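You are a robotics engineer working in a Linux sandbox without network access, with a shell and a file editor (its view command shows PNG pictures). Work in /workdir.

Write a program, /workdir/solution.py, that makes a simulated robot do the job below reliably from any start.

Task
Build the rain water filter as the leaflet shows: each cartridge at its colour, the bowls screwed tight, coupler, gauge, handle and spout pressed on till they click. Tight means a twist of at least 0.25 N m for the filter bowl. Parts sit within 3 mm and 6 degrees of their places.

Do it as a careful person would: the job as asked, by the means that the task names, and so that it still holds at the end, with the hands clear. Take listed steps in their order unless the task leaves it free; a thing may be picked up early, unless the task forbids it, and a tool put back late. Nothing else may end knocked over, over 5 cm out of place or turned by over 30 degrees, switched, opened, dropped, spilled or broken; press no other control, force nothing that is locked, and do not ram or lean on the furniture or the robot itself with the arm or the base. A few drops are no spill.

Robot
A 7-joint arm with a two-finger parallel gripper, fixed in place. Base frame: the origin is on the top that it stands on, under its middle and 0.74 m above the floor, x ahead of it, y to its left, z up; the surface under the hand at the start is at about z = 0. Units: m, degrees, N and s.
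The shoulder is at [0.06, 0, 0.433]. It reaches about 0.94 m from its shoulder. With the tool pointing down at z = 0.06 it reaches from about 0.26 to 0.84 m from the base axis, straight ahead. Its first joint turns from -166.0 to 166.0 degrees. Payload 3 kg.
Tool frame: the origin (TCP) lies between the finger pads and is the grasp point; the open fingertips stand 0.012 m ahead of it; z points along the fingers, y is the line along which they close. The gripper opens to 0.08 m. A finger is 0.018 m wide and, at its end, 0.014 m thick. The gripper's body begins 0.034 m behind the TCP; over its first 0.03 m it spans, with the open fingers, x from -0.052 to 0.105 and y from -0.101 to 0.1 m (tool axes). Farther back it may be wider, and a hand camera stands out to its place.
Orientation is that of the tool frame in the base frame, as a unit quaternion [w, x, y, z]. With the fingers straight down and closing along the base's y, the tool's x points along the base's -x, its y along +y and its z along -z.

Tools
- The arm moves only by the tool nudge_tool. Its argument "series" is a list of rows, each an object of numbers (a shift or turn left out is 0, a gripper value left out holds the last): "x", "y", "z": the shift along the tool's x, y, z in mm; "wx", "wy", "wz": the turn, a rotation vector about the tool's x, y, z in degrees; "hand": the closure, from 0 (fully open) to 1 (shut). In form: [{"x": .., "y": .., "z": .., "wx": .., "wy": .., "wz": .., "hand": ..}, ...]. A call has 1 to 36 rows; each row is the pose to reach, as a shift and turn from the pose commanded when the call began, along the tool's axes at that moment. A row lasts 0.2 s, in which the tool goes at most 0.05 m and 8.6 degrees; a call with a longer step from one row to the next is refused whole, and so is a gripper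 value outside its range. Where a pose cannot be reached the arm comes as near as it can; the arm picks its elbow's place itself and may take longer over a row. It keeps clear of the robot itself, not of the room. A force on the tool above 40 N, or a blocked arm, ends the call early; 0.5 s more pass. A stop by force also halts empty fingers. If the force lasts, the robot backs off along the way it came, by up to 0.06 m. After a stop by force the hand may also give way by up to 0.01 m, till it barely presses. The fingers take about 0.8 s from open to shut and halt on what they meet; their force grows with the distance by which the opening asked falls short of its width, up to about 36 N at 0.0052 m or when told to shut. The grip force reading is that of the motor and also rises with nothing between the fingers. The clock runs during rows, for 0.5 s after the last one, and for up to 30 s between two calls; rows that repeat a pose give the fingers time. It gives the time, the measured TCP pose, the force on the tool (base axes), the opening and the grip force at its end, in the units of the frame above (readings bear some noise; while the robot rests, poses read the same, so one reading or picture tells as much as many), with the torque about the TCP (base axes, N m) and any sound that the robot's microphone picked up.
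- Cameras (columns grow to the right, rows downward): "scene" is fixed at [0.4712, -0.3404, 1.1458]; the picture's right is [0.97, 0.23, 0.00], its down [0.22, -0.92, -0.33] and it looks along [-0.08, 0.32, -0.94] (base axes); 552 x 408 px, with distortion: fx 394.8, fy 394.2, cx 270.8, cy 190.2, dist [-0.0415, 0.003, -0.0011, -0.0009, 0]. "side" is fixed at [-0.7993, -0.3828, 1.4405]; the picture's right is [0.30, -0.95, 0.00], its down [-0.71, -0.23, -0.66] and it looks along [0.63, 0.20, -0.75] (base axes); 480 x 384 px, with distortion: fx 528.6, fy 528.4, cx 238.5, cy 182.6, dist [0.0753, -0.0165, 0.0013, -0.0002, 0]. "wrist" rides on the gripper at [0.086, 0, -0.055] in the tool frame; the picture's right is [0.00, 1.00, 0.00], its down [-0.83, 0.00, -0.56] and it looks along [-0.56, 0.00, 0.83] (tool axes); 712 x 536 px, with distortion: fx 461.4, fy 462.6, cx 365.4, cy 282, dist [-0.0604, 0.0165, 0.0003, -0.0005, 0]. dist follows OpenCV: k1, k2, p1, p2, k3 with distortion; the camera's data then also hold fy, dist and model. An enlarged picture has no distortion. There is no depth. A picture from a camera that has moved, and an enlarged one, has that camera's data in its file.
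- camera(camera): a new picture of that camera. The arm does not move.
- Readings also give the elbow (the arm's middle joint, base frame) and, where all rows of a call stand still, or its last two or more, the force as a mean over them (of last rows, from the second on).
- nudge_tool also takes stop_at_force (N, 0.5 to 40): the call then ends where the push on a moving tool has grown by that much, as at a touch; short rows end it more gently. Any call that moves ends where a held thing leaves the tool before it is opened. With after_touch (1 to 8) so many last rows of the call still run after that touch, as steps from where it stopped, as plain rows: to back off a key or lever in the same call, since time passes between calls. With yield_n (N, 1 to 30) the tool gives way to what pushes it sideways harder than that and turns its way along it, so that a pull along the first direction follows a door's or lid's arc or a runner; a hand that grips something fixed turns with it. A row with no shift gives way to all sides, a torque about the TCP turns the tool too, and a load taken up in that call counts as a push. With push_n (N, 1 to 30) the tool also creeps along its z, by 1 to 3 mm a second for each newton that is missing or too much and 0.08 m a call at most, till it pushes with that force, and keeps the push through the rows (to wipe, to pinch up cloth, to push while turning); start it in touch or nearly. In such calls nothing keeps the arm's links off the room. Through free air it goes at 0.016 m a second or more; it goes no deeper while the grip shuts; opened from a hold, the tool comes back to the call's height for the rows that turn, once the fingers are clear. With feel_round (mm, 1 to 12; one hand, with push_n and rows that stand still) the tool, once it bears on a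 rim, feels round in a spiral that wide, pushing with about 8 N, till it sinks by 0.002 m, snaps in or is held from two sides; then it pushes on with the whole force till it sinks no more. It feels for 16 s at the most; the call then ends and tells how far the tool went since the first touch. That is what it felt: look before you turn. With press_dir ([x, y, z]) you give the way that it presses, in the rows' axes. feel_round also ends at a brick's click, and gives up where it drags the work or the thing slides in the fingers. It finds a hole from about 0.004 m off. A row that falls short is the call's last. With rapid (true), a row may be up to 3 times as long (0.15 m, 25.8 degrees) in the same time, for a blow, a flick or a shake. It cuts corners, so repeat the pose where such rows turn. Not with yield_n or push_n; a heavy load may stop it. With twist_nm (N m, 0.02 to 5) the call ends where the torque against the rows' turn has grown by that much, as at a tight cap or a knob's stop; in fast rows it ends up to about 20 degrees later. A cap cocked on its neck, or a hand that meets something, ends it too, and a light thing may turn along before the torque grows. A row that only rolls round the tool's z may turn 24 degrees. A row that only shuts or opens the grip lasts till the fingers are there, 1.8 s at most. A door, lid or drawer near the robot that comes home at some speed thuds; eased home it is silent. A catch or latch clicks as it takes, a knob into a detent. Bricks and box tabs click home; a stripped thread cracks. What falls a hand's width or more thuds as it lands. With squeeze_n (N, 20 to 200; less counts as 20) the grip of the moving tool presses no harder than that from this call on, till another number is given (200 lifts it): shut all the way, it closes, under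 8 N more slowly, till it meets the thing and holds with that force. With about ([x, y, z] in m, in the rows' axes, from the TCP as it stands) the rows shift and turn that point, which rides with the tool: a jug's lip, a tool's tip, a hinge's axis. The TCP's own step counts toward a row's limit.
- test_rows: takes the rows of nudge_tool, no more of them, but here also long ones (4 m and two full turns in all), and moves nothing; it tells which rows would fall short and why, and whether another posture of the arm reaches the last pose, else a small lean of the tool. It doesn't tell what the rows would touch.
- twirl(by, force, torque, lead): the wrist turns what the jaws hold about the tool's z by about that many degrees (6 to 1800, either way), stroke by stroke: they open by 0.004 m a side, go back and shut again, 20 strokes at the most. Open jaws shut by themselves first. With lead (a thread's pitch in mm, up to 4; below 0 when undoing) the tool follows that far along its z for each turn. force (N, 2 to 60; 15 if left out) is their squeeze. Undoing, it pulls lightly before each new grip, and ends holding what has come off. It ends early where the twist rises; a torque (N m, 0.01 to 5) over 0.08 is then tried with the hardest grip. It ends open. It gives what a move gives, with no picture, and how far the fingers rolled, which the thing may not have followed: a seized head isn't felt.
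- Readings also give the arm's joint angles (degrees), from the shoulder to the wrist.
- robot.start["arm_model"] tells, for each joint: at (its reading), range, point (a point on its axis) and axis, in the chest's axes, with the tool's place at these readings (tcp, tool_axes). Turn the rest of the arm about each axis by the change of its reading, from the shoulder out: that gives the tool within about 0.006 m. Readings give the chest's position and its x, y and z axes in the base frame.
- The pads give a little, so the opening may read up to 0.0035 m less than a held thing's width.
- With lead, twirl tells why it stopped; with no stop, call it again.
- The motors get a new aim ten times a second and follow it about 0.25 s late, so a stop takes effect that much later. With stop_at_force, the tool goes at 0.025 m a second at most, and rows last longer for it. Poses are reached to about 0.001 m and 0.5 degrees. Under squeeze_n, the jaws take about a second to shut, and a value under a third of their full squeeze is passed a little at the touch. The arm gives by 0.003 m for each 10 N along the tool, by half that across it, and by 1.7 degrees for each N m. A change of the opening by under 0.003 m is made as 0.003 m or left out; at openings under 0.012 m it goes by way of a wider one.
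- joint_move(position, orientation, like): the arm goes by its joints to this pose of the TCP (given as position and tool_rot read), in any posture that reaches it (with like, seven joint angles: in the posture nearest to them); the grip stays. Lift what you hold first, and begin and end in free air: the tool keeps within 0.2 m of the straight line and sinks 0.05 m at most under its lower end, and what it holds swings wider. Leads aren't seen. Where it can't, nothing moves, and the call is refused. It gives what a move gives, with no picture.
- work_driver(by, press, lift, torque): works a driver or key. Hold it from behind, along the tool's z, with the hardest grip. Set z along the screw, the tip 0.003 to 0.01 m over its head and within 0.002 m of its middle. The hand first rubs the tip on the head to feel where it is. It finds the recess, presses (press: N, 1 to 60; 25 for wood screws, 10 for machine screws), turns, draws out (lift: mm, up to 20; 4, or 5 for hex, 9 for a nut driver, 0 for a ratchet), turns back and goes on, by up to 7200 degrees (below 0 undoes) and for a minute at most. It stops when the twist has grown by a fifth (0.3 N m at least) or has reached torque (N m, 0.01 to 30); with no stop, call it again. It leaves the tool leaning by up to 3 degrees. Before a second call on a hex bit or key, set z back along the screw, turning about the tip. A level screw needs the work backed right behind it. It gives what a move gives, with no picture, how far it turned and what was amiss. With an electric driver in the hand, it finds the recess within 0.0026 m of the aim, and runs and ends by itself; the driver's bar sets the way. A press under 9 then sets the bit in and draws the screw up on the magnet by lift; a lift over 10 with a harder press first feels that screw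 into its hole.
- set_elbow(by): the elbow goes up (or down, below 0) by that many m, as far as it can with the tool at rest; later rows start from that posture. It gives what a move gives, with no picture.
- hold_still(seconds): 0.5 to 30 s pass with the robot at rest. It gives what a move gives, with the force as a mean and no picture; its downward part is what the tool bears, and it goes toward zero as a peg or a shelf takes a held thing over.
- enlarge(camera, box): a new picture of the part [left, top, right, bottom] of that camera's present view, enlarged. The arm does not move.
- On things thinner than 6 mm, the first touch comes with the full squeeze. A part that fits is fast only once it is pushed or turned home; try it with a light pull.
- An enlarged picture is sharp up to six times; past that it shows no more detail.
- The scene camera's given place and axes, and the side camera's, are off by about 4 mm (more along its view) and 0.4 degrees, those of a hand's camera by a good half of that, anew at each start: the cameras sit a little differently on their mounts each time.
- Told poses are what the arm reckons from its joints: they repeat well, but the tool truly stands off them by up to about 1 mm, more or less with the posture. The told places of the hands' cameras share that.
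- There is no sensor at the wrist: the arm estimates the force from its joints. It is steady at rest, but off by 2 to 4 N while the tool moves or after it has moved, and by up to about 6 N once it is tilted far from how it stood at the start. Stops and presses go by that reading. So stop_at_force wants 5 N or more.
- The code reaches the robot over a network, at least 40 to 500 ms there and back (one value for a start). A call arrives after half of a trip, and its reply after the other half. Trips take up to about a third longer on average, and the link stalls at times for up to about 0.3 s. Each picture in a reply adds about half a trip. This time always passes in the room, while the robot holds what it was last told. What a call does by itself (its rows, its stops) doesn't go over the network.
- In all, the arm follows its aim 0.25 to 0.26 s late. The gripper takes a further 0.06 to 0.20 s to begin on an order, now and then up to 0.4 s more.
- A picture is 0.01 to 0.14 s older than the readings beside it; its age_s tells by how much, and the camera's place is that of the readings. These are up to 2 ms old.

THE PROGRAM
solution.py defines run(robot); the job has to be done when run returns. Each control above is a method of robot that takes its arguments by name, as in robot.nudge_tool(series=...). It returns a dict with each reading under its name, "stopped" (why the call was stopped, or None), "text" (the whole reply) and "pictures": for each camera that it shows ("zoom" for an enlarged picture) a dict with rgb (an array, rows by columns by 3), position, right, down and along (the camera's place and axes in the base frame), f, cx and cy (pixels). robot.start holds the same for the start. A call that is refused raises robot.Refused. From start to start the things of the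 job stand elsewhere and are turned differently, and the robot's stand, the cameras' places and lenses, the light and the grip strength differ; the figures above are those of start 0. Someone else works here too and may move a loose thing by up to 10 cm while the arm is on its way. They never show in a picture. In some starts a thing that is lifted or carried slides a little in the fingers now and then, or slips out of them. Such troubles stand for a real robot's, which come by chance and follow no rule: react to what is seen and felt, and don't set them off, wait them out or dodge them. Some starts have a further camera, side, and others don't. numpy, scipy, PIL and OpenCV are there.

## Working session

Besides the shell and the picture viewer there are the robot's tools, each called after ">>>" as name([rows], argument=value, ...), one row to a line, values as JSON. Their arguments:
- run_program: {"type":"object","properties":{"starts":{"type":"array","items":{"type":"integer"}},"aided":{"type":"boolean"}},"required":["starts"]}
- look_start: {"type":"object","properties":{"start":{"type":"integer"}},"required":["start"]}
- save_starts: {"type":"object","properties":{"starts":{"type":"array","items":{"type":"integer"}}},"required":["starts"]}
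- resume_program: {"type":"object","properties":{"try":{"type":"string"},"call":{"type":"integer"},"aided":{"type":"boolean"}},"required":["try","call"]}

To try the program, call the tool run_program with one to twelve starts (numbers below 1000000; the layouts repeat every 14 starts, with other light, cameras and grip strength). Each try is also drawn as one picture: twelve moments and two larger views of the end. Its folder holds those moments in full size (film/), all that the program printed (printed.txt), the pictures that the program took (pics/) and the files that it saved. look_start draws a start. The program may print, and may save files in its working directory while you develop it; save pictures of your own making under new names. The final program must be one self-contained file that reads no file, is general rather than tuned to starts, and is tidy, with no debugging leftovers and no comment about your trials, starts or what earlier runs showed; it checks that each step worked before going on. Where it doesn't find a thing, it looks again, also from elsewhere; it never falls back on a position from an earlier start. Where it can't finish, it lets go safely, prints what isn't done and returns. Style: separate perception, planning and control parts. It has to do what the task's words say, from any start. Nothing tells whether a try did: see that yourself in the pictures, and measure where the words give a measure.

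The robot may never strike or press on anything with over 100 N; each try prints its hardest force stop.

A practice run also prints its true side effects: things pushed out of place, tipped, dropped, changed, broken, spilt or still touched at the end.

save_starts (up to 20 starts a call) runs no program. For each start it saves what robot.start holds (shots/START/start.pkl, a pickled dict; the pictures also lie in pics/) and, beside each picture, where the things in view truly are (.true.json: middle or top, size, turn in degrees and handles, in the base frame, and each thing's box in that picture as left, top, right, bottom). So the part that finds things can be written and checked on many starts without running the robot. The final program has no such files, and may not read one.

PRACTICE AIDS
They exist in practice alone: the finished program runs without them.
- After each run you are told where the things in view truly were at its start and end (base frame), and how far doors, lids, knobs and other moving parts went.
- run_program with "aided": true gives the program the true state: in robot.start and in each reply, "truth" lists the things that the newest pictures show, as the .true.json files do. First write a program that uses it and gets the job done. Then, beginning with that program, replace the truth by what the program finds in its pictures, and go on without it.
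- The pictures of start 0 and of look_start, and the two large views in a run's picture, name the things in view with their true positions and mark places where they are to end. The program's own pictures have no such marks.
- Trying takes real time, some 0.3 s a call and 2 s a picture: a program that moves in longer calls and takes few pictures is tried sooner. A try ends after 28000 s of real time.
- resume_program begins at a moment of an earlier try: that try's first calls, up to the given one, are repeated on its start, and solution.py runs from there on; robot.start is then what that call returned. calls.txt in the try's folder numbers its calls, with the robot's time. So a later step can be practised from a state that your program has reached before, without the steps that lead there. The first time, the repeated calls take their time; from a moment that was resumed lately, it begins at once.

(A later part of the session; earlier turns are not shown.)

```bash
cd /workdir && cat src/h_plan.py
```

```text
# ======================================================================================
# Planning: free space, grasps, postures and routes
# ======================================================================================

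class Space:
    """The tops of all things as height maps, grown sideways by a few margins."""

    CELL, CORNER, CELLS = 0.002, np.array([-0.6, -1.2]), (1200, 1000)
    MARGINS = np.array([0.002, 0.004, 0.008, 0.014, 0.024, 0.036])

    def __init__(self, scene, but=()):
        heights = np.zeros(self.CELLS, np.float32)
        if scene.table is not None:  # far beyond the table's edge, anything may stand
            heights[:] = 2.0
            cv2.fillConvexPoly(heights, np.int32(self.cells(scene.table)[::-1]).T, 0.0)
            cv2.circle(heights, self.cells(np.zeros(3))[::-1], int(0.64 / self.CELL), 0.0, -1)
        cv2.circle(heights, self.cells(POLE)[::-1], int(0.05 / self.CELL), 2.0, -1)
        for thing in scene.things:
            if thing not in but:
                points = thing.pose(thing.kind.shape.points(0.0014))
                np.maximum.at(heights, self.cells(points), points[:, 2].astype(np.float32))
        self.maps = []
        for growth in np.diff(self.MARGINS, prepend=0):
            size = 2 * round(growth / self.CELL) + 1
            heights = cv2.dilate(heights, cv2.getStructuringElement(cv2.MORPH_ELLIPSE, (size, size)))
            self.maps.append(heights)

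    def cells(self, points):
        return tuple(np.clip((points[..., axis] - float(self.CORNER[axis])) / self.CELL + 0.5, 0,
                             self.CELLS[1 - axis] - 1).astype(np.int32) for axis in (1, 0))

    def sunk(self, points, level):
        """How deep the deepest of some points (..., n, 3) lies in the things, grown by a margin."""
        return (self.maps[level][self.cells(points)] - points[..., 2]).max(-1)

    def room(self, points, above=1.0):
        """The greatest margin that sets of points (m, n, 3) keep sideways, and a share of it above things."""
        rows, columns = self.cells(points)
        cells, heights = rows * self.CELLS[1] + columns, points[..., 2]
        room, free = np.zeros(len(points)), np.arange(len(points))
        for tops, margin in zip(self.maps, self.MARGINS):
            free = free[(heights[free] - tops.take(cells[free])).min(1) > above * margin]
            room[free] = margin
        return room


def placed(points, R, p):
    """Points (n, 3) at each of many poses: (m, n, 3)."""
    return np.float32(points) @ np.float32(R).transpose(0, 2, 1) + np.float32(p)[:, None]


def stacked(poses):
    return np.array([pose.R for pose in poses]), np.array([pose.p for pose in poses])


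def narrowness(room, least, weight):
    """A cost that grows as the room shrinks, and is infinite below the least."""
    return np.where(room < least, np.inf, weight / np.maximum(room, least) - weight / Space.MARGINS[-1])


class Grasp:
    """A way to hold or touch a part: the tool's pose in the part's frame, and the width between the fingers.

    The slack is how far the fingertips may reach below the tops of things that they are meant to touch at a seat.
    """

    def __init__(self, pose, width, cost=0.0, opening=None, slack=0.0, carries=True, inserts=True):
        self.pose, self.width, self.cost, self.slack, self.carries = pose, width, cost, slack, carries
        self.opening = min(round(0.008 + 1.1 * width, 3), JAW_RANGE) if opening is None else opening
        self.pitch = angle_between(pose.axis, -Z)
        self.inserts = inserts and self.pitch < 91  # whether the fingers stay clear of the seat when the part goes home

    def moved_to(self, pose):
        return Grasp(pose, self.width, self.cost, self.opening, self.slack, inserts=self.inserts)

    def in_line_with(self, other, kind):
        """This grasp, in the frame of that twin of the part in which it is most like another."""
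        return self.moved_to(kind.nearest(self.pose.inverse(), other.pose.inverse()).inverse())


def tips_at(point, pitch):
    """The tool's pose, pitched from straight down, that has the lowest edge of its fingertips at a point."""
    R = turn(Y, 180 + pitch)
    return Pose(point - R @ (-0.009 * np.sign(pitch), 0, FINGER_TIP), R)


# A seal is taken by its wall, so that it stays round, or by its faces if it stands on edge.
# It is pressed down by two fingers astride the boss.
SEAL_GRASPS = [Grasp(tips_at(np.array([0.003 * np.sign(pitch), side * 0.027, 0]), pitch), 0.0046, abs(pitch) / 15,
                     slack=0.022, inserts=abs(pitch) < 20)
               for side in (-1, 1) for pitch in (0, -15, 15, -30, 30, -45, 45)]
SEAL_GRASPS += [Grasp(Pose((0.0274, 0, 0.00225), turn(Z, swing) @ np.column_stack([-side * Y, side * Z, -X])).ahead(-0.004),
                      0.0045, 1.0 + abs(swing) / 100, inserts=False)
                for side in (-1, 1) for swing in range(-60, 61, 30)]
SEAL_PRESSES = [Grasp(tips_at(0.0045 * Z, pitch), 0.052, opening=0.052, slack=0.022, carries=False)
                for pitch in range(-45, 46, 15)]
BOWL_TURNS = [Grasp(Pose(0.113 * Z, turn(Y, 180 + pitch)), 0.0586, abs(pitch) / 20, opening=0.068, carries=False)
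              for pitch in range(-45, 46, 15)]
PUSHES = [Grasp(tips_at(0 * Z, pitch), 0.0, opening=0.0, slack=0.0001, carries=False) for pitch in range(-60, 61, 15)]
PICK_SLACK = 0.003
RAKE_ABOVE, RAKE_BELOW = 0.006, 0.012  # where the coupler's mouth is, from the top of a part, as it comes and as it draws
RAKE_PLAY = 0.004  # how far the part lags behind in the coupler's bore


def pinches(kind, start, end, width, R):
    """(cost, pose) for the tool axes R, with a grip's line between the pads and the hand clear of the part."""
    line = np.linspace(start, end, 15) / 1000
    length, found = np.linalg.norm(line[-1] - line[0]), []
    tips = fingers(round(width + 1.5)).points(0.003) @ R.T
    tips, hand = np.concatenate([tips, tips - 0.0012 * Z]), HAND.points(0.008) @ R.T
    for back in (0.0, 0.003, 0.006, 0.010):
        x, _, z = np.moveaxis((line - line[:, None]) @ R + back * Z, -1, 0)
        pinched = length * ((np.abs(x) < 0.008) & (z > -0.005) & (z < FINGER_TIP)).mean(1)
        costs = 1 - pinched / min(length, 0.016) + 20 * np.linalg.norm(line - line.mean(0), axis=1) + 25 * back
        for index in np.argsort(costs)[:15 if length < 0.015 else 8]:
            pose = Pose(line[index], R).ahead(-back)
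            if (pinched[index] >= min(0.006, 0.6 * length) and kind.shape.distance(tips + pose.p).min() > 0.0003
                    and kind.shape.distance(hand + pose.p).min() > 0.003):
                found.append((costs[index] + 4.0 * (kind is SPOUT and foot_hidden(kind, pose, width)), pose))
                break
    return found


def foot_hidden(kind, tool, width):
    """Whether the hand's camera would see next to nothing of the lower end of a part that is held from a pose."""
    points, normals, _ = kind.shape.surface(0.004)
    camera = tool @ CAMERA
    points = points[(points[:, 2] < 0.045) & (((camera.p - points) * normals).sum(1) > 0)]
    seen = (np.abs(unit(points - camera.p) @ camera.R[:, 1]) < 0.47) & ~kind.shape.hides(points, camera.p)
    back = tool.inverse()
    return (seen & ~fingers(round(width)).hides(back(points), back(camera.p))).sum() < 0.4 * len(points) - 1


@functools.cache
def grasps(kind):
    """The grasps of a part: its grips at every pitch at which the hand stays clear of it."""
    if kind is SEAL:
        return SEAL_GRASPS
    found = []
    for (start, end, width, closings, grip_cost), pitch in itertools.product(GRIPS[kind], range(-165, 181, 15)):
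        for closing in closings[:1 if kind.round else None]:
            for cost, pose in pinches(kind, start, end, width, turn(Z, closing) @ turn(Y, 180 + pitch)):
                too_low = pose(fingers(round(width)).corners)[:, 2].min() < kind.stem - 0.001
                found += [Grasp(Pose(R=turn(Z, other - closing)) @ pose, width / 1000, grip_cost + cost, inserts=not too_low)
                          for other in (closings if kind.round else [closing])]
    return found


def sag(kind):
    """How far a part may slide down in the fingers while it is carried."""
    return min(0.5 * kind.shape.size, 0.035)


def catches(points, shape, pose):
    """Whether any of some points would meet a body on their way straight up."""
    corners = pose(shape.corners)
    low, high = corners.min(0) - 0.002, corners.max(0) + 0.002
    points = points[(points[:, :2] > low[:2]).all(1) & (points < high).all(1)]
    lifts = np.arange(0.004, high[2] - points[:, 2].min(initial=high[2]), 0.004)
    return any(shape.distance(pose.inverse()(points + Z * lift)).min() < 0.0015 for lift in lifts)


def swivelled(kind, pose):
    """A pose, turned about its axis by the least that keeps the part off the arm's foot."""
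    poses = (pose @ Pose(R=turn(Z, angle)) for angle in sorted(range(-45, 46, 5), key=abs))
    return next((other for other in poses
                 if np.linalg.norm(other(kind.shape.points(0.004)) - FOOT, axis=1).min() > FOOT_RADIUS + 0.007), pose)


class Station:
    """A tool pose among the things, with ways down to it from a posture in free air.

    The empty hand comes by way of the pose aside, a hand that holds the part by way of the pose above.
    The work is what the tool does there: further poses that it goes through.
    """

    def __init__(self, grasp, pose, back=0.0, rise=0.0, work=()):
        self.grasp, self.pose, self.back, self.rise, self.work = grasp, pose, back, rise, list(work)
        self.tool = pose @ grasp.pose
        self.aside, self.above = self.tool.ahead(-back), self.tool.shifted(Z * rise)
        self.top = self.aside.shifted(Z * rise)
        self.posture, self.cost = None, np.inf

    def at(self, pose, grasp=None):
        """The same station for the part at another pose."""
        station = Station(grasp or self.grasp, pose, self.back, self.rise)
        station.posture = self.posture
        return station


class Transfer:
    """One pick and one place of a part with the same grasp."""

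    def __init__(self, pick, place):
        self.pick, self.place = pick, place
        self.cost = pick.grasp.cost + pick.cost + place.cost


class Options:
    """The tool poses of some grasps (rows) at some poses of a part (columns), with their costs as far as known.

    The moves are those that the tool is to make from there, as transforms of the base frame.
    """

    def __init__(self, planner, some_grasps, poses, wanted=True, moves=(), slack=np.inf):
        self.planner, self.grasps, self.poses, self.moves = planner, some_grasps, poses, moves
        (grasp_R, grasp_p), (part_R, part_p) = stacked([grasp.pose for grasp in some_grasps]), stacked(poses)
        self.R, self.p = part_R @ grasp_R[:, None], np.einsum("pij,gj->gpi", part_R, grasp_p) + part_p
        openings = np.array([grasp.opening for grasp in some_grasps])
        self.hand_costs = np.zeros(self.p.shape[:2]) + np.where(wanted, 0.0, np.inf).reshape(-1, 1)
        slack = min(some_grasps[0].slack, slack)
        for move, opening in itertools.product([Pose(), *moves], np.unique(openings)):
            some = (openings == opening)[:, None] & (self.hand_costs < np.inf)
            costs = planner.hand_costs(move.R @ self.R[some], move(self.p[some]), opening, slack)
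            self.hand_costs[some] = np.maximum(self.hand_costs[some], costs)
        self.costs, self.stations = self.hand_costs.copy(), {}

    def best(self, row):
        """The cheapest station of a grasp if that is settled; else one more of them is worked out."""
        cell = row, self.costs[row].argmin()
        if cell in self.stations:
            return self.stations[cell]
        station = self.stations[cell] = self.planner.station(self.grasps[row], self.poses[cell[1]], self.moves)
        alike = ((self.R * self.R[cell]).sum((2, 3)) > 2.9) & (np.linalg.norm(self.p - self.p[cell], axis=-1) < 0.03)
        self.costs[alike] = np.maximum(self.costs, self.hand_costs + 0.9 * min(station.cost, 4.0))[alike]
        station.cost += self.hand_costs[cell]
        for known, other in self.stations.items():
            self.costs[known] = other.cost
        return None


def cheapest(options, limit=14.0):
    """The stations, one from each set of options, that share a grasp and cost the least; or None."""
    own = np.array([grasp.cost for grasp in options[0].grasps])
    for _ in range(150):
        totals = own + sum(some.costs.min(1) for some in options)
        if totals.min() > limit:
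            break
        stations = list(itertools.takewhile(bool, (some.best(totals.argmin()) for some in options)))
        if len(stations) == len(options):
            return stations
    return None


class Planner:
    """Chooses grasps, postures and routes in the scene as it is now. The part in question is no obstacle."""

    def __init__(self, arm, scene, part=None, shunned=(), ignored=()):
        self.arm, self.scene, self.part, self.space = arm, scene, part, Space(scene, (part, *ignored))
        self.shunned = shunned  # postures that have failed
        self.random = scene.random
        self.free_air = 0.15 if scene.of(SPOUT) else 0.2  # no thing in an unknown place is this high
        ball = unit(np.array([v for v in itertools.product((-1, -0.4, 0, 0.4, 1), repeat=3) if max(map(abs, v)) == 1]))
        self.ball = ball[ball[:, 2] < 0.1][::2]

    def arm_room(self, q, tool_points):
        """The room that the links keep from the things, and the wrist and points on the tool from the robot itself."""
        origins, rotations = self.arm.frames(q)
        middles = np.stack([origins[:, link] + rotations[:, link] @ np.array(middle) / 1000 for link, middle, _ in ARM_BALLS], 1)
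        radii = np.array([radius for _, _, radius in ARM_BALLS]) / 1000
        room = self.space.room((middles[:, :, None] + radii[:, None, None] * self.ball).reshape(len(q), -1, 3))
        points = np.float32(np.hstack([placed(tool_points, rotations[:, -1], origins[:, -1]), middles[:, WRIST_BALLS]]))
        radii = np.concatenate([np.zeros(len(tool_points)), radii[WRIST_BALLS]])
        room = np.minimum(room, (np.linalg.norm(points - FOOT, axis=-1) - radii).min(1) - FOOT_RADIUS)
        shoulder, axle = origins[:, 0], 0.07 * rotations[:, 1, :, 2]
        for start, end, radius in ((shoulder - 0.25 * Z, shoulder, 0.06), (shoulder - axle, shoulder + axle, 0.058),
                                   (shoulder, origins[:, 2], 0.06)):
            arms, span = points - np.float32(start[:, None]), np.float32(end - start)[:, None]
            share = np.clip((arms * span).sum(-1, keepdims=True) / (span * span).sum(-1, keepdims=True), 0, 1)
            room = np.minimum(room, (np.linalg.norm(arms - share * span, axis=-1) - radii).min(1) - radius - SELF_MARGIN)
        return room

    def posture_costs(self, q):
        """Low for an upright elbow, a plain wrist, and joints well inside their ranges."""
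        margin = self.arm.margin(q)
< truncated lines 276-338 >
...osture(way, lambda q: cost, carried, bool(work))
                if station.cost < np.inf:
                    return station
        return Station(grasp, pose)

    def reach(self, some_grasps, poses, moves=()):
        """The cheapest station of one of some grasps at one of some poses of the part, or None."""
        stations = cheapest([Options(self, some_grasps, poses, moves=moves)])
        return stations and stations[0]

    def transfer(self, start, goals, inserting=False, limit=14.0, moves=()):
        """The cheapest transfer of the part from a pose to one of some poses, or None."""
        some = [grasp for grasp in grasps(self.part.kind) if grasp.inserts or not inserting]
        picks = Options(self, some, self.part.kind.alike(start), slack=PICK_SLACK)
        stations = cheapest([picks, Options(self, some, goals, picks.costs.min(1) < np.inf, moves)], limit)
        return stations and Transfer(*stations)

    def free_spots(self, count=3):
        """Places on the table, within easy reach, with the most room about them."""
        taken = np.uint8(self.space.maps[0] < 0.001)
        outside = np.zeros_like(taken)
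        cv2.fillConvexPoly(outside, np.int32(self.space.cells(self.scene.table)[::-1]).T, 1)
        room = cv2.distanceTransform(taken & outside, cv2.DIST_L2, 5)[::5, ::5] * Space.CELL
        spots = np.dstack([*np.indices(room.shape)[::-1] * 5 * Space.CELL + Space.CORNER[:, None, None], 0 * room])
        merit = np.minimum(room, 0.13) - 0.5 * np.abs(np.linalg.norm((spots - self.arm.shoulder)[..., :2], axis=-1) - 0.5)
        merit -= 0.05 * np.linalg.norm(spots - self.part.centre, axis=-1) + (room < self.part.kind.shape.size + 0.01)
        chosen = []
        while len(chosen) < count and merit.max() > -0.5:
            chosen.append(spots.reshape(-1, 3)[merit.argmax()])
            merit[np.linalg.norm(spots - chosen[-1], axis=-1) < 0.12] = -1.0
        return chosen

    def resting(self, rest, spot):
        """The poses in which the part has a certain rest at a spot on the table."""
        kind = self.part.kind
        poses = [Pose(spot, turn(Z, yaw)) @ rest.shifted(-rest.R @ kind.shape.centre * (1, 1, 0)) for yaw in range(0, 360, 20)]
        return [pose @ twin for pose in poses[::2] for twin in kind.twins[::6]] if kind.round and rest.axis[2] < 0.99 else poses

    def parkings(self):
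        """Sets of poses in which the part can be left: in its own hole, or at free spots. The upright ones come first."""
        kind, spots = self.part.kind, self.free_spots()
        if kind in self.scene.sockets:
            yield [[self.scene.sockets[kind] @ Pose(R=turn(Z, yaw)) for yaw in range(0, 360, 20)]]
        for rest in sorted(kind.rests + kind.tipping, key=lambda rest: -rest.axis[2]):
            if spots:
                yield [self.resting(rest, spot) for spot in spots]

    def next_transfer(self, seat, start=None):
        """The transfer to make now, and the cost of all: to the seat, or to a place that leads there."""
        kind, start = self.part.kind, start or self.part.pose
        best = self.transfer(start, kind.alike(seat), True)
        limit = best.cost if best else 24.0
        for parking in self.parkings() if limit > 4.5 else ():
            gain = parking[0][0].axis[2] - start.axis[2]
            for poses in parking if limit > 4.5 and gain > -0.1 else ():
                first = self.transfer(start, poses, limit=limit - 2.5)
                if first:
                    then = self.transfer(first.place.pose, kind.alike(seat), True)
                    back = not then and self.transfer(seat, poses, True)
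                    other = back and self.transfer(start, kind.alike(back.place.pose))
                    first, then = (other, back) if other else (first, then)
                    cost = first.cost + 1.5 + (then.cost if then else 8.0)
                    if cost < limit and (then or gain > 0.1):
                        best, limit = first, cost
                    break
        return best, limit

    def out_of_the_way(self, point, limit):
        """The cheapest transfer that leaves the part farther from a point, as upright as may be; or None."""
        def distance(pose):
            return np.linalg.norm((pose(self.part.kind.shape.centre) - point)[:2])

        for parking in self.parkings():
            least = max(distance(self.part.pose), max(map(distance, parking[0])) - 0.025) + 0.01
            poses = [pose for pose in parking[0] if distance(pose) > least]
            transfer = poses and self.transfer(self.part.pose, poses, limit=limit)
            if transfer:
                return transfer
        return None

    def put_down(self, grasp):
        """A station at which the held part can be left, as upright as may be. At worst it is left to tip over."""
        held = self.part.kind.on_level(self.part.pose.R)
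        for poses in itertools.chain(*self.parkings(), (self.resting(held, spot) for spot in self.free_spots())):
            station = self.reach([grasp], poses)
            if station:
                return station
        return None

    def screwing(self, pose):
        """A station from which the hand turns a bowl clockwise, by as long a stroke as there is room for."""
        best = None
        for stroke in (150, 105, 75, 45, 30):
            moves = [Pose().turned(turn(Z, -angle), pose.p) for angle in range(15, stroke + 1, 15)]
            station = self.reach(BOWL_TURNS, BOWL.alike(pose), moves)
            if station:
                station.cost += station.grasp.cost + 90 / stroke
                best = station if best is None or station.cost < best.cost else best
        return best

    def pushing(self, seat=None):
        """A station from which the shut fingers push the part into the open, so far that it can go on to a seat if given."""
        start, centre = self.part.pose, self.part.centre
        points = start(self.part.kind.shape.points(0.003))
        core, low, top = points - 0.004 * unit(points - centre) + 0.002 * Z, points[:, 2].min(), points[:, 2].max()
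        ways = [length * heading(angle) for length in (0.035, 0.07, 0.11) for angle in range(0, 360, 15)]
        farthest = max(np.linalg.norm(centre - self.arm.shoulder) - 0.01, 0.8)
        ways = [way for way in ways if self.scene.on_table((centre + way)[None], -0.05)[0]
                and np.linalg.norm(centre + way - self.arm.shoulder) < farthest
                and self.space.sunk(core + steps(0 * Z, way, 0.006)[1:, None], 0).max() < 0.001]
        ways.sort(key=lambda way: np.linalg.norm(way) / 4 + self.random.normal(0, 0.002)
                  - self.space.room((points + way + 0.04 * Z)[None], 0.0)[0] - self.space.room((points + way + 0.002 * Z)[None], 0.0)[0])
        tried = 0
        for way in ways:
            along, station = unit(way), None
            for height in steps(low + 0.002, max(top - 0.005, low + 0.002), 0.007):
                behind = centre + along * (((points[points[:, 2] > height - 0.002] - centre) @ along).min() - 0.02)
                poses = [Pose([*behind[:2], height], turn(Z, bearing(way) + yaw)) for yaw in range(0, 360, 15)]
                station = station or self.reach(PUSHES, poses, list(map(Pose, steps(0 * Z, way + 0.009 * along, 0.015)[1:])))
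            if station and station.cost < 7:
                if seat is None or self.next_transfer(seat, start.shifted(way))[0]:
                    return station
                tried += 1
                if tried == 8:
                    break
        return None

    def ways_out(self):
        """Ways on which the part, caged in the coupler, can be drawn over the table to open places, passage by passage."""
        half = 140
        points = self.part.centre * (1, 1, 0) + np.dstack([*np.mgrid[-half:half + 1, -half:half + 1] * Space.CELL,
                                                           np.zeros((2 * half + 1,) * 2)])
        tops = self.space.maps[0][self.space.cells(points)]
        low, middle, high = (ndimage.distance_transform_edt(tops < height).ravel() * Space.CELL for height in (0.003, 0.009, 0.05))
        index, points = np.arange(tops.size).reshape(tops.shape), points.reshape(-1, 3)
        pairs = np.hstack([[index[1:-1, 1:-1].ravel(), np.roll(index, step, (0, 1))[1:-1, 1:-1].ravel()]
                           for step in ((0, 1), (1, 0), (1, 1), (1, -1))])
        room = np.minimum(low - 0.008, middle - 0.018)
        weight = np.where(room < -0.006, 1e4, 1 + 0.12 / np.maximum(room + 0.007, 0.001) ** 0.5 * np.exp(-room / 0.008))
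        at_end = 8 * (np.maximum(0.09 - high, 0) + np.maximum(0.015 - room, 0)
                      + np.maximum(0.22 - np.linalg.norm((points - self.arm.shoulder)[:, :2], axis=1), 0))
        for _ in range(3):
            lengths = np.linalg.norm(np.subtract(*points[pairs]), axis=1) * weight[pairs].mean(0)
            costs, before = dijkstra(coo_matrix((lengths, pairs), (room.size,) * 2), False, room.size // 2, True)
            costs += at_end
            for _ in range(4):
                if costs.min() > 4.0:
                    return
                way = [costs.argmin()]
                costs[np.linalg.norm(points - points[way[0]], axis=1) < 0.03] = np.inf
                while before[way[-1]] >= 0:
                    way.append(before[way[-1]])
                corners = cv2.approxPolyDP(np.float32(points[way[::-1], :2]), 0.002, False)[:, 0]
                yield [np.append(corner - corners[0], 0.0) for corner in corners[1:]]
            weight[np.linalg.norm(points - points[way[-min(18, len(way))]], axis=1) < 0.025] = 1e4

    def raking(self, seat, rake):
        """A transfer of the coupler, with work that cages the part in its bore and draws it to where the hand fits.

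        The coupler comes down at the end of the way out, and goes back along that till it is over the part.
        """
        kind, start = self.part.kind, self.part.pose
        points = start(kind.shape.points(0.002))
        over = Pose(points[points[:, 2] > points[:, 2].max() - 0.002].mean(0) + Z * RAKE_ABOVE)
        for_part, for_rake = (Planner(self.arm, self.scene, one, self.shunned, [other])
                              for one, other in ((self.part, rake), (rake, self.part)))
        for limit, way in itertools.product((4.5, 10.0), for_part.ways_out()):
            if way and for_part.next_transfer(seat, start.shifted(way[-1]))[1] < limit:
                way = way[:-1] + [way[-1] + RAKE_PLAY * unit(way[-1] - ([0 * Z] + way)[-2])]
                back = [shift - way[-1] for a, b in zip([0 * Z] + way, way) for shift in steps(a, b, 0.03)[:-1]]
                shifts = back[::-1] + [shift - Z * (RAKE_ABOVE + RAKE_BELOW) for shift in back + [0 * Z]]
                transfer = for_rake.transfer(rake.pose, rake.kind.alike(over.shifted(way[-1])), True, moves=list(map(Pose, shifts)))
                if transfer:
                    return transfer
        return None

    def viewpoint(self, point, distance, q, carried, seen_from=()):
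        """A posture in free air from which the camera sees a point at a distance, and not from near earlier eyes."""
        R = np.array([turn(Z, yaw) @ turn(Y, 180 + pitch) for yaw in range(0, 360, 15) for pitch in (-45, -30, -15, 0, 15)])
        eyes = point - R @ CAMERA.axis * distance
        p = eyes - R @ CAMERA.p
        sight = point + (eyes - point)[:, None] * np.linspace(0.02 / distance, 1, 40)[:, None]
        costs = 0.5 * self.hand_costs(R, p, JAW_RANGE) + 3.0 * (self.space.sunk(sight, 1) > 0)
        hand = placed(carried, R, p)
        costs[(hand[..., 2].min(1) < self.free_air) | (self.space.room(hand) < 0.024)] = np.inf
        for earlier in seen_from:
            costs += 3 * np.maximum((R @ CAMERA.R[:, 0]) @ earlier.R[:, 0] - 0.2, 0)
        best = (None, 12.0)
        for index in np.argsort(costs)[:60]:
            if costs[index] < best[1]:
                posture, cost = self.best_posture([Pose(p[index], R[index])], lambda other: np.abs(other - q).max(1) / 200)
                best = min(best, (posture, cost + costs[index]), key=lambda pair: pair[1])
        return best[0]

    def room_on_way(self, q, carried):
        """The room of the arm, the hand and what it carries (points in the tool's frame), and their lowest height."""
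        origins, rotations = self.arm.frames(q)
        points = placed(carried, rotations[:, -1], origins[:, -1])
        return np.minimum(self.space.room(points), self.arm_room(q, carried[::7])), points[..., 2].min(1)

    def route(self, start, goal, carried, direct=True):
        """Postures that lead to a goal through free air, or None: two trees grow from its ends till they meet."""
        ends = np.array([start, goal])
        end_room, end_height = self.room_on_way(ends, carried)
        dearest = max(5.0, 1.3 * self.posture_costs(ends).max())

        def free(a, b):
            q = np.linspace(a, b, 2 + int(np.abs(b - a).max() / 3))[1:]
            away = np.abs(q[:, None] - ends).max(2)
            room, height = self.room_on_way(q, carried)
            return ((room >= np.minimum((0.6 * end_room + 0.0007 * np.maximum(away - 6, 0)).min(1), 0.024)).all()
                    and (height >= np.minimum((end_height - 0.01 + 0.002 * away).min(1), self.free_air)).all()
                    and self.posture_costs(q).max() <= dearest)

        def grow(tree, target, strides):
            way = min(tree, key=lambda way: np.linalg.norm(way[-1] - target))
            for _ in range(strides):
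                step = (target - way[-1]) / max(np.linalg.norm(target - way[-1]) / self.random.uniform(8, 50), 1.0)
                if not step.any() or not free(way[-1], way[-1] + step):
                    break
                way = way + [way[-1] + step]
                tree.append(way)
            return way

        if direct and free(start, goal):
            return [goal]
        trees = [[ends[0]]], [[ends[1]]]
        for attempt in range(600):
            target = ends[0] + (ends[1] - ends[0]) * np.clip(self.random.uniform(-0.5, 1.5), 0, 1)
            target[1:4] += (np.array([5, 0, 100]) - target[1:4]) * self.random.random()
            own = grow(trees[attempt % 2], target + self.random.normal(size=7) * (5 + attempt / 10), 3)
            other = grow(trees[1 - attempt % 2], own[-1], 20)
            if np.allclose(own[-1], other[-1]):
                way, stops = (own + other[-2::-1])[::-1 if attempt % 2 else 1], [0]
                while stops[-1] < len(way) - 1:
                    last = len(way) - 1 if direct or len(stops) > 1 else len(way) // 2
                    stops.append(next((index for index in range(last, stops[-1] + 1, -1)
                                       if free(way[stops[-1]], way[index])), stops[-1] + 1))
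                return [way[index] for index in stops[1:]]
        return None


@functools.cache
def hand_points():
    return np.concatenate([HAND.points(0.015), fingers(80).points(0.012), fingers(20).points(0.012)])
```

```bash
cd /workdir && sed -n 274,340p src/h_plan.py && cat src/i_hand.py
```

```text
        """Low for an upright elbow, a plain wrist, and joints well inside their ranges."""
        margin = self.arm.margin(q)
        straight_wrist = np.maximum(1 - np.abs(q[:, 5]) / 20, 0) * np.abs(np.sin(np.radians(q[:, 4])))
        costs = ((np.abs(q[:, 2]) + np.abs(q[:, 4])) / 150 + np.maximum(12 - margin, 0) ** 2 / 60 + straight_wrist
                 + np.maximum(50 - q[:, 3], 0) ** 2 / 200 + np.maximum(-45 - q[:, 1], 0) / 20)
        for failed in self.shunned:
            costs += 2 * np.maximum(1 - np.abs(q - failed).max(1) / 40, 0)
        return np.where(margin > 2.5, costs, np.inf)

    def hand_costs(self, R, p, gap, slack=0.0):
        """What tilt and narrowness cost at tool poses; infinite where the hand does not fit."""
        costs = 1.2 * (1 + R[:, 2, 2]) + 0.006 * np.degrees(np.arccos(np.clip(-R[:, 2, 2], -1, 1))) + 3 * np.abs(R[:, 2, 1])
        wrist = np.linalg.norm(p - R[:, :, 2] * self.arm.FLANGE.p[2] - self.arm.shoulder, axis=1)
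        costs[(R[:, 2, 2] > 0.1) | (np.abs(R[:, 2, 1]) > 0.55) | (wrist > 0.8)] = np.inf
        jaws = fingers(round(1000 * gap))
        for points, lift, above, least, weight in ((HAND.points(0.04), 0.0, 0.7, 0.004, 0.0),
                                                   (jaws.points(0.004), slack, 0.0, 0.002, 0.005),
                                                   (HAND.points(0.008), 0.0, 0.7, 0.004, 0.005)):
            some = np.flatnonzero(costs < np.inf)
            for chunk in np.array_split(some, 1 + len(some) // 200):
                room = self.space.room(placed(points, R[chunk], p[chunk] + lift * Z), above)
                costs[chunk] += narrowness(room, least, weight)
        return costs

    def best_posture(self, way, extra=lambda q: 0.0, carried=np.zeros((0, 3)), by_feel=False):
        """The posture at the first of some tool poses from which the arm follows them best, and its cost.

        For work by feel, the arm should feel well on the later part of the way.
        """
        first = self.arm.postures(way[0], 4.0)
        costs = self.posture_costs(first)
        first = q = first[costs < np.inf]
        costs, traced = costs[costs < np.inf], [q]
        for pose in [pose for start, end in zip(way, way[1:]) for pose in start.line_to(end, 0.04, 12)]:
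            q, there = self.arm.follow(q, pose)
            costs = np.where(there & (np.abs(q - traced[-1]).max(1) < 30), np.maximum(costs, self.posture_costs(q)), np.inf)
            traced.append(q)
        costs = costs + extra(first)
        if by_feel and len(q):
            costs += np.max([np.maximum(self.arm.numbness(q) - 23, 0) for q in traced[len(traced) // 3::2]], 0) / 4
        some = np.argsort(costs)[:min(24, np.isfinite(costs).sum())]
        if len(some) == 0:
            return None, np.inf
        room = self.arm_room(np.array(traced)[:, some].reshape(-1, 7), np.concatenate([HAND.points(0.04), carried]))
        costs = costs[some] + narrowness(room.reshape(-1, len(some)).min(0), 0.004, 0.008)
        return first[some[costs.argmin()]], costs.min()

    def station(self, grasp, pose, moves=()):
        """The station for a grasp of the part at a pose; its cost is infinite if there is no way to it."""
        shape, tool = self.part.kind.shape, pose @ grasp.pose
        hand = np.concatenate([fingers(round(1000 * grasp.opening)).points(0.003), HAND.points(0.008)])
        work = [move @ tool for move in moves]
        carried = np.concatenate([fingers(round(1000 * grasp.opening)).corners, grasp.pose.inverse()(shape.points(shape.size / 2))])
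        for back in (0.0, 0.04) if len(self.arm.postures(tool, 4.0)) else ():
            aside, part = tool.ahead(-back)(hand), pose(shape.points(0.008))
            lowest = aside[:, 2].min()
            if not grasp.slack and (self.space.sunk(aside, 0) > 0 or catches(aside, shape, pose)):
                continue
            beneath = self.space.maps[2][self.space.cells(part)].max() if grasp.carries else 0.0
            least = max(0.05, 0.025 + part[:, 2].max() - lowest, 0.025 + beneath - part[:, 2].min())
            ample = max(least + grasp.carries * sag(self.part.kind), self.free_air - lowest, 0.08)
            for rise, cost in ((ample, 0.0), (least, 0.4)):
                station = Station(grasp, pose, back, min(rise, 0.17), work)
                way = [station.top, station.aside, tool] + (work or [station.above, station.top] * (back > 0))
                station.posture, station.cost = self.best_posture(way, lambda q: cost, carried, bool(work))
                if station.cost < np.inf:
                    return station
# ======================================================================================
# Control: the robot's calls, the handling of one part, and the job as a whole
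# ======================================================================================

class Setback(Exception):
    """A step has not gone as planned."""


class Refusal(Setback):
    """The robot has refused a call."""


class Bump(Setback):
    """The arm has met something where the air was thought to be free."""


class Hand:
    """The robot's calls, with its last readings and the sounds that it has heard."""

    GIVE_ALONG, GIVE_ACROSS = 0.0003, 0.00015  # how far the arm yields to each newton
    TOUCH, BUMP = 6.0, 11.0  # forces that end a move

    def __init__(self, robot):
        self.robot, self.reading, self.sounds = robot, robot.start, []

    def call(self, name, **arguments):
        try:
            reply = getattr(self.robot, name)(**arguments)
        except self.robot.Refused as refused:
            raise Refusal(f"{name} was refused: {refused}") from refused
        if "joint angles" in reply:
            self.reading = reply
        if reply.get("heard"):
            self.sounds.append(str(reply["heard"]))
        return reply

    @property
    def tool(self):
        return Pose.of_reading(self.reading)

    @property
    def q(self):
        return np.array(self.reading["joint angles"], float)

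    @property
    def gap(self):
        return self.reading["finger_gap"]

    @property
    def force(self):
        return np.array(self.reading["ft_force"], float)

    def heard(self, *sounds):
        return any(sound in heard for sound in sounds for heard in self.sounds)

    def rows(self, poses, origin=None):
        back = (origin or self.tool).inverse()
        return [dict(zip(("x", "y", "z", "wx", "wy", "wz"), map(float, [*(1000 * step.p), *rotation_vector(step.R)])))
                for step in (back @ pose for pose in poses)]

    def way(self, poses, length, angle=6.0):
        return [pose for start, end in zip([self.tool, *poses], poses) for pose in start.line_to(end, length, angle)]

    def can_follow(self, *poses):
        return not self.call("test_rows", series=self.rows(self.way(poses, 0.03, 15)[:36])).get("would fall short")

    def move(self, *poses, guard=BUMP, length=0.008):
        """Goes straight through some poses and stops at a rise in force; tells whether it got there."""
        way = self.way(poses, length)
        for first in range(0, len(way), 34):
            some = way[first:first + 34]
            if self.call("nudge_tool", series=self.rows(some + some[-1:]), stop_at_force=guard)["stopped"]:
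                return False
        distance, angle = self.tool.gap_to(poses[-1])
        return distance < 0.002 + guard * self.GIVE_ALONG and angle < 2.5

    def swing(self, arm, goal, halvings=2):
        """Goes to a posture by the joints, in pieces short enough for their way to be known."""
        start = self.q
        pieces = int(np.abs(goal - start)[:6].max() / 55) + 1
        for q in np.linspace(start, goal, pieces + 1)[1:]:
            pose = arm.tool(q)
            try:
                reply = self.call("joint_move", position=pose.p.tolist(), orientation=pose.quaternion(), like=q.tolist())
            except Refusal:
                if not (halvings and all(self.swing(arm, stop, halvings - 1) for stop in ((self.q + q) / 2, q))):
                    return False
            else:
                if reply["stopped"]:
                    raise Bump("the arm was stopped on its way")
        return True

    def open_to(self, gap):
        """Sets the opening, again if a stop has halted the fingers."""
        for _ in range(3 * (abs(gap - self.gap) > 0.0015)):
            if not self.call("nudge_tool", series=[{"hand": float(1 - gap / JAW_RANGE)}])["stopped"]:
                break

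    def shut(self, squeeze=200.0):
        self.call("nudge_tool", series=[{"hand": 1.0}] * 3, squeeze_n=squeeze)

    def give(self, force):
        """How far the arm yields to a force."""
        axis = self.tool.axis
        return self.GIVE_ACROSS * force + (self.GIVE_ALONG - self.GIVE_ACROSS) * axis * (axis @ force)

    def shift(self, by):
        """A short, slow shift of the aim, for work in touch."""
        self.call("nudge_tool", series=self.rows(self.way([self.tool.shifted(by)], 0.0011) + [self.tool.shifted(by)]))

    def press(self, free, limit, floor, done=lambda: False):
        """Presses straight down till the push stays at a limit, it is done, or the tool is at a floor.

        The force is reckoned from its reading in free air. Sideways force is given way to.
        """
        for _ in range(24):
            load, height = self.force - free, self.tool.p[2]
            if done() or height < floor:
                break
            sideways = load * (1, 1, 0) * max(1 - 3.0 / max(np.linalg.norm(load[:2]), 1e-6), 0)
            more = np.clip(limit + 1.0 - load[2], 0, 10)
            self.shift(self.give(0.7 * sideways - more * Z) if load[2] > 3 or load[2] + more > limit
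                       else self.give(0.7 * sideways) - 0.002 * Z)
            if load[2] > limit - 3 and height - self.tool.p[2] < 0.0002:
                break

    def feel_for_hole(self, push):
        """Feels round while it presses down; tells whether what it holds has sunk in or is held from two sides."""
        reply = self.call("nudge_tool", series=[{}] * 3, push_n=push, feel_round=4.0, press_dir=(-Z @ self.tool.R).tolist())
        return "sank" in (reply["stopped"] or "")

    def relax(self, free):
        """Takes the load off the tool."""
        for _ in range(3):
            if np.linalg.norm(self.force - free) > 4.0:
                self.shift(self.give(0.85 * (self.force - free)))

    def twist(self, start, axle, angle, lead=0.0, **stops):
        """Turns the aim from a pose clockwise about an upright axle, sinking by a lead each turn; tells if it was stopped."""
        arc = [start.turned(turn(Z, -part), axle).shifted(-Z * lead * part / 360) for part in steps(0, angle, 5.0)[1:]]
        return bool(self.call("nudge_tool", series=self.rows(arc, start), **stops)["stopped"])

    def picture(self):
        height, width = 536, 712
        return self.call("enlarge", camera="wrist", box=[0, 0, width, height])["pictures"]["zoom"]
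```

```bash
cd /workdir && cat src/j_work.py
```

```text
class Worker:
    """Looks at things, and picks, carries and places one part at a time."""

    def __init__(self, robot):
        self.hand, self.arm, self.scene = Hand(robot), Arm(robot.start), Scene()
        self.mount, self.cast = Pose(), (0.05, -0.005)
        self.held, self.grasp = None, None  # the part in the fingers, and how it sits there
        self.strikes = 0  # the setbacks since the fingers last shut on something
        self.way_back = []  # tool poses that lead back to free air
        self.shunned = []  # postures that have failed
        self.surprised = False  # whether the arm has met something since the table was last surveyed

    def planner(self, part=None):
        return Planner(self.arm, self.scene, part or self.held, self.shunned)

    def look(self):
        """A view from where the hand is, in which the fingers and what they hold hide what is behind them."""
        view = View(self.hand.picture(), self.mount, self.cast, [(fingers(round(1000 * self.hand.gap)), self.hand.tool)])
        if self.held:
            self.held.pose = self.hand.tool @ self.grasp.pose.inverse()
            view.hand.append(self.held.body)
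        return view

    def carried(self):
        """Points of the hand and of what it holds, in the tool's frame; also of that part should it slide down."""
        if not self.held:
            return hand_points()
        points = self.grasp.pose.inverse()(self.held.kind.shape.points(0.012))
        return np.concatenate([hand_points(), points, points[::2] - sag(self.held.kind) * self.hand.tool.R[2]])

    def go(self, posture):
        """Goes through free air to a posture."""
        planner, arrived = self.planner(), False
        try:
            for attempt in range(3):
                stops = planner.route(self.hand.q, posture, self.carried(), direct=attempt == 0)
                arrived = stops is not None and all(self.hand.swing(self.arm, stop) for stop in stops)
                if arrived or stops is None:
                    break
        except Bump:
            self.check_hold(True)
            self.way_back, self.surprised = [self.hand.tool.shifted(0.05 * Z)], True
            self.shunned.append(posture)
            self.retreat()
            raise
        self.check_hold()
        if not arrived:
            self.shunned.append(posture)
            raise Setback("no way there")

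    def look_at(self, point, distance, seen_from=()):
        """A view of a point from about a distance, unlike those from some earlier camera poses; or None."""
        for reach in (1.0, 1.25, 1.6):
            posture = self.planner().viewpoint(point, reach * distance, self.hand.q, self.carried(), seen_from)
            if posture is not None:
                with contextlib.suppress(Setback):
                    self.go(posture)
                    return self.look()
        return None

    def enter(self, station):
        """Goes to the top of a station, and makes sure that the arm can get down from there."""
        self.go(station.posture)
        self.way_back = [station.top]
        if not self.hand.can_follow(station.above if self.held else station.aside, station.tool, *station.work):
            self.shunned.append(station.posture)
            raise Setback("the arm cannot get down there")

    def advance(self, *poses):
        """Moves among the things, where nothing should be met."""
        arrived = self.hand.move(*poses)
        self.check_hold()
        if not arrived:
            self.shunned.append(self.hand.q)
            raise Setback("something is in the way")

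    def retreat(self):
        """Goes back to free air. A part that holds the hand back is let go."""
        way, start, self.way_back = self.way_back, self.hand.tool, []
        if not way or self.hand.move(*way, guard=25.0, length=0.012):
            return
        up = self.hand.tool.shifted(Z * max(way[-1].p[2] - self.hand.tool.p[2], 0.02))
        if not self.hand.move(up, guard=25.0) and self.held and self.hand.tool.p[2] < start.p[2] + 0.008:
            self.check_hold()
            self.let_go()
            self.way_back = [self.hand.tool.ahead(-0.02), up]
            self.retreat()
            raise Setback("it is held fast")

    def check_hold(self, stopped=False):
        """Makes sure that the held part is still there. After a stop the fingers get the time to close on nothing."""
        if self.held and stopped:
            self.hand.call("hold_still", seconds=1.0)
        if self.held and self.hand.gap < 0.4 * self.grasp.width:
            part, self.held = self.held, None
            self.scene.lose(part, self.hand.tool.p * (1, 1, 0))
            raise Setback("it has slipped out of the fingers")

    def sight(self, part, station, views):
        """The station for the part as some views show it, the newest last."""
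        views = [view for view in views if self.scene.shows(view, part)]
        if not views:
            return station
        pose = self.scene.find_again(views, part, len(views) == 1)
        if pose is None:
            self.scene.lose(part, part.centre)
            raise Setback("it is not where it was")
        part.pose = pose
        pose = part.kind.nearest(pose, station.pose)
        distance, angle = pose.gap_to(station.pose)
        tool, grasp = pose @ station.grasp.pose, station.grasp
        if distance > 0.012 or angle > 12 or (distance > 0.002 and np.isinf(self.planner(part).hand_costs(
                tool.R[None], tool.p[None], grasp.opening, min(grasp.slack, PICK_SLACK))[0])):
            raise Setback("it lies otherwise than it seemed")
        return station.at(pose)

    def grip(self, part, station):
        """Shuts the fingers on the part, which they centre between them."""
        grasp = station.grasp
        self.hand.shut()
        if not 0.7 * grasp.width - 0.001 < self.hand.gap < grasp.width + 0.003:
            gap = self.hand.gap
            self.hand.open_to(grasp.opening)
            self.shunned.append(self.hand.q)
            raise Setback(f"the fingers closed to {1000 * gap:.0f} mm")
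        off = station.tool.inverse()(self.hand.tool.p)
        self.held, self.grasp, self.strikes = part, grasp.moved_to(grasp.pose @ Pose(off * (1, 0, 1))), 0

    def pick(self, part, station):
        """Takes the part and lifts it to free air."""
        grasp = station.grasp
        self.hand.open_to(grasp.opening)
        if not any(self.scene.in_sight(pose @ CAMERA, part) for pose in (station.top, station.aside.shifted(0.04 * Z))):
            view = self.look_at(part.centre, 0.25)
            station = self.sight(part, station, [view] if view else [])
        self.enter(station)
        first = self.look()
        station = self.sight(part, station, [first])
        tips = station.aside(fingers(round(1000 * grasp.opening)).corners)[:, 2].min()
        clear = np.clip(part.pose(part.kind.shape.corners)[:, 2].max() + 0.012 - tips, 0.03, station.rise)
        self.advance(station.top, station.aside.shifted(clear * Z))
        station = self.sight(part, station, [first, self.look()])
        self.way_back = [station.aside, station.top]
        if grasp.slack:
            self.advance(station.aside.shifted(clear * Z), station.tool.shifted(0.005 * Z))
            if not self.hand.move(station.tool.shifted(-0.0005 * Z), guard=Hand.TOUCH, length=0.001):
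                self.hand.shift(0.0003 * Z)
        else:
            self.advance(station.aside.shifted(clear * Z), station.aside, station.tool)
        self.grip(part, station)
        self.scene.note_socket(part)
        part.fixed, self.way_back = False, [station.above, station.top]
        self.hand.move(station.tool.shifted(0.022 * Z), guard=32.0)
        self.retreat()
        self.check_hold()

    def look_at_held(self):
        """A view, from which the held part's place in the fingers is brought up to date."""
        view, tool, part = self.look(), self.hand.tool, self.held
        view.hand.pop()
        fit = fit_held(view, part, tool)
        if fit.support > Scene.LIKELY:
            part.pose = fit.pose
            self.grasp = self.grasp.moved_to(fit.pose.inverse() @ tool)
        view.hand.append(part.body)
        return view

    def hover(self, station, height, locate):
        """Brings the held part to a height over its goal, which views locate; returns the station as corrected."""
        self.enter(station)
        views, planned = [], station
        for attempt in range(5):
            views.append(self.look_at_held())
            goal = self.held.kind.nearest(locate(views[-2:]), planned.pose)
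            station = planned.at(goal, self.grasp.in_line_with(planned.grasp, self.held.kind))
            distance, angle = station.tool.gap_to(planned.tool)
            if distance > 0.015 or angle > 10:
                raise Setback("it has shifted in the fingers")
            aim = station.tool.shifted(Z * min(height, station.rise))
            self.way_back = [station.above, station.top]
            distance, angle = self.hand.tool.gap_to(aim)
            self.advance(*[station.above] * (attempt == 0), aim)
            if attempt and distance < 0.0015 and angle < 1.2:
                break
        return station

    def let_go(self, opening=None):
        part, self.held = self.held, None
        part.pose = self.hand.tool @ self.grasp.pose.inverse()
        self.hand.open_to(opening or self.grasp.opening)

    def release(self, station, opening=None):
        """Lets go of the held part where it is, and goes back to free air."""
        self.let_go(opening)
        aside = self.hand.tool.ahead(-station.back)
        self.way_back = [aside, aside.shifted(Z * station.rise)]
        self.retreat()

    def lower(self, station, height, locate):
        """Lowers the held part from a height over its goal till it touches.

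        Returns the station as corrected, the force in free air, and how far the part may have slid down unseen:
        of a bowl, the camera sees little but the sides.
        """
        unseen = (self.held.kind is BOWL) * abs(station.pose.axis[2]) * sag(BOWL)
        station = self.hover(station, height + unseen, locate)
        free = self.hand.force
        self.hand.sounds.clear()
        self.hand.move(station.tool.shifted(-0.003 * Z), guard=Hand.TOUCH, length=0.001 + unseen / 40)
        self.check_hold()
        return station, free, unseen

    def put_down(self, station):
        """Sets the held part on the table, or into its hole. One that touches early has to be looked for afterwards."""
        part, depth = self.held, max(self.scene.level(station.pose.p[None])[0] - station.pose.p[2], 0.0)
        station, free, unseen = self.lower(station, depth + 0.015, lambda views: station.pose)
        if depth > 0.008 and self.hand.tool.p[2] > station.tool.p[2] + 0.006:
            self.hand.feel_for_hole(8.0)
        self.hand.relax(free)
        early = self.hand.tool.p[2] - station.tool.p[2]
        if early > 0.006 + (depth < 0.008) * sag(part.kind):
            self.surprised = True
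            raise Setback("the place for it is taken")
        self.release(station)
        part.pose = station.pose
        if part.kind.leans(part.pose) or early > 0.006 + unseen:
            self.scene.lose(part, part.centre)

    def lay_down(self):
        """Lowers the held part right where the hand is, till it meets something, and lets it go."""
        part, start = self.held, self.hand.tool
        self.way_back = [start]
        self.hand.move(start.shifted(-Z * start.p[2]), guard=Hand.TOUCH)
        self.let_go()
        self.scene.lose(part, part.centre * (1, 1, 0))
        self.retreat()

    def rake(self, part, station):
        """Cages a small part in the bore of the held coupler and draws it along the station's work."""
        def locate(views):
            fit = self.scene.fit_resting(views, part.kind, part.pose, (part, self.held))
            part.pose = fit.pose if fit.support > Scene.SURE else part.pose
            return station.pose.shifted(part.centre - centre)

        centre = part.centre
        entry = self.hover(station, 0.0, locate)
        way = [entry.tool.shifted(pose.p - station.tool.p) for pose in station.work]
        way_in, way_out = way[:len(way) // 2], way[len(way) // 2:]
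        for pose in way_in:
            self.way_back.insert(0, self.hand.tool)
            self.advance(pose)
        if not self.hand.move(way_out[0], guard=Hand.TOUCH, length=0.001):
            way_out = [pose.shifted(Z * (self.hand.tool.p[2] + 0.0005 - pose.p[2])) for pose in way_out]
        self.hand.move(*way_out[1:], length=0.004)
        drawn = (self.hand.tool.p - way_out[0].p) * (1, 1, 0)
        part.pose, part.doubtful = part.pose.shifted(drawn - RAKE_PLAY * unit(drawn)), True
        left = way_in[:int(np.argmin([pose.gap_to(self.hand.tool)[0] for pose in way_out[::-1]]))]
        self.way_back = [self.hand.tool.shifted(Z * (RAKE_ABOVE + RAKE_BELOW)), *left[::-1], entry.tool, entry.above]
        self.retreat()
        self.check_hold()

    def push(self, part, station):
        """Pushes a loose part along the station's work with the shut fingers. It has to be looked for afterwards."""
        self.hand.open_to(0.0)
        self.enter(station)
        self.way_back = [station.aside, station.top]
        self.advance(station.aside.shifted(0.01 * Z))
        self.hand.move(station.aside, station.tool, guard=Hand.TOUCH, length=0.002)
        self.hand.move(*station.work[-1:], length=0.004)
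        self.scene.lose(part, self.hand.tool.p * (1, 1, 0))
        back = self.hand.tool.shifted(0.006 * unit(station.tool.p - station.work[-1].p))
        self.way_back = [back, back.shifted(Z * station.rise)]
        self.retreat()

    def come_to(self, station, kind, locate, height=0.0):
        """Brings the open hand to a height over a station at the manifold; returns the station as corrected."""
        self.hand.open_to(station.grasp.opening)
        self.enter(station)
        station = station.at(kind.nearest(locate([self.look()]), station.pose))
        self.way_back = [station.aside, station.top]
        self.advance(station.top, station.aside.shifted(height * Z), station.tool.shifted(height * Z))
        return station

    def clicked(self):
        return self.hand.heard("snap", "click")

    def drive_home(self, seat, home, free):
        """Presses till the tool is at a height, with a click if the seat has one; tells whether that came about."""
        done = False
        for push in seat.pushes:
            if not done:
                self.hand.press(free, push, home - 0.006, lambda: self.clicked() and self.hand.tool.p[2] < home + 0.001)
                done = self.clicked() if seat.clicks else self.hand.tool.p[2] < home + 0.002
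        self.hand.relax(free)
        return done

    def misses(self, seat, station, entered):
        """Feels for the seat with the held part; tells whether that has stayed outside. A clear bowl is judged by feel."""
        sank = self.hand.feel_for_hole(max(0.8 * seat.pushes[0], 8.0))
        self.check_hold()
        high = self.hand.tool.p[2] > entered + 0.0005
        if self.clicked() or seat.kind is BOWL:
            return high and not (sank or self.clicked())
        self.look_at_held()
        off = self.held.pose.p - station.pose.p
        return (high and off[2] > seat.depth - seat.proud - 0.002) or np.linalg.norm(off[:2]) > 0.005

    def insert(self, seat, station, locate):
        """Sets the held part into its seat and presses it home; tells whether it is felt or heard to be there."""
        depth = seat.depth - seat.proud
        station, free, _ = self.lower(station, depth + 0.008, locate)
        hand, home = self.hand, station.tool.p[2]
        entered = home + depth - 0.0025
        if hand.tool.p[2] > entered:
            hand.press(free, min(seat.pushes[0], 10.0), entered)
        if hand.tool.p[2] > entered and not self.clicked() and self.misses(seat, station, entered):
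            hand.relax(free)
            raise Setback("it does not go in")
        done = self.drive_home(seat, home, free)
        if seat.clicks and not done:
            raise Setback("it does not click")
        self.release(station)
        return done

    def press_again(self, seat, part, station, locate):
        """Grips a part that may sit high in its seat and presses it hard; tells whether it is felt or heard to be home."""
        station = self.come_to(station, part.kind, locate)
        self.grip(part, station)
        free = self.hand.force
        self.hand.sounds.clear()
        self.hand.press(free, seat.pushes[-1], station.tool.p[2] - seat.depth, self.clicked)
        self.hand.relax(free)
        self.release(station)
        return self.clicked() or not seat.clicks

    def hang_seal(self, station, locate):
        """Sets the held seal on top of its boss, and lets it go so that it hangs round the boss."""
        station, free, _ = self.lower(station, 0.026, locate)
        if self.hand.tool.p[2] > station.tool.p[2] + 0.005:
            raise Setback("it does not get down to the boss")
        self.hand.relax(free)
        self.release(station, 0.009)

    def press_seal(self, seat, station, locate):
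        """Slides a seal down its boss with the fingertips; tells whether they got down to its seat."""
        station = self.come_to(station, SEAL, locate, seat.depth + 0.006)
        free = self.hand.force
        self.hand.move(station.tool.shifted(-0.001 * Z), guard=Hand.TOUCH, length=0.001)
        done = self.drive_home(seat, station.tool.p[2], free)
        self.way_back = [station.above, station.top]
        self.retreat()
        return done

    def tighten(self, station):
        """Turns the gripped bowl on by single degrees; tells whether it then stands against a firm twist."""
        self.hand.shut()
        for _ in range(14):
            if self.hand.twist(self.hand.tool, station.pose.p, 1.2) or np.linalg.norm(self.hand.force) > 25.0:
                self.hand.open_to(station.grasp.opening)
                raise Setback("the twist cannot be felt in this posture")
            if self.hand.reading["torque"][2] > TIGHT:
                return True
        return False

    def screw(self, station, locate):
        """Turns a bowl down its thread with a light grip, stroke by stroke; tells whether it has come tight."""
        hand, stroke, tight = self.hand, 15 * len(station.work), False
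        station = self.come_to(station, BOWL, locate)
        axle = station.pose.p
        for _ in range(1400 // stroke):
            if hand.tool.gap_to(station.tool)[0] > 0.0008:
                self.advance(station.tool)
            hand.shut(20.0)
            if abs(hand.gap - station.grasp.width) > 0.004:
                hand.open_to(station.grasp.opening)
                raise Setback("the fingers do not find the bowl")
            tight = hand.twist(station.tool, axle, stroke, THREAD_PITCH, twist_nm=0.5) and self.tighten(station)
            angle = station.tool.gap_to(hand.tool)[1]
            hand.open_to(station.grasp.opening)
            hand.twist(station.tool.turned(turn(Z, -angle), axle), axle, -angle, THREAD_PITCH)
            if tight:
                break
        self.retreat()
        return tight
```

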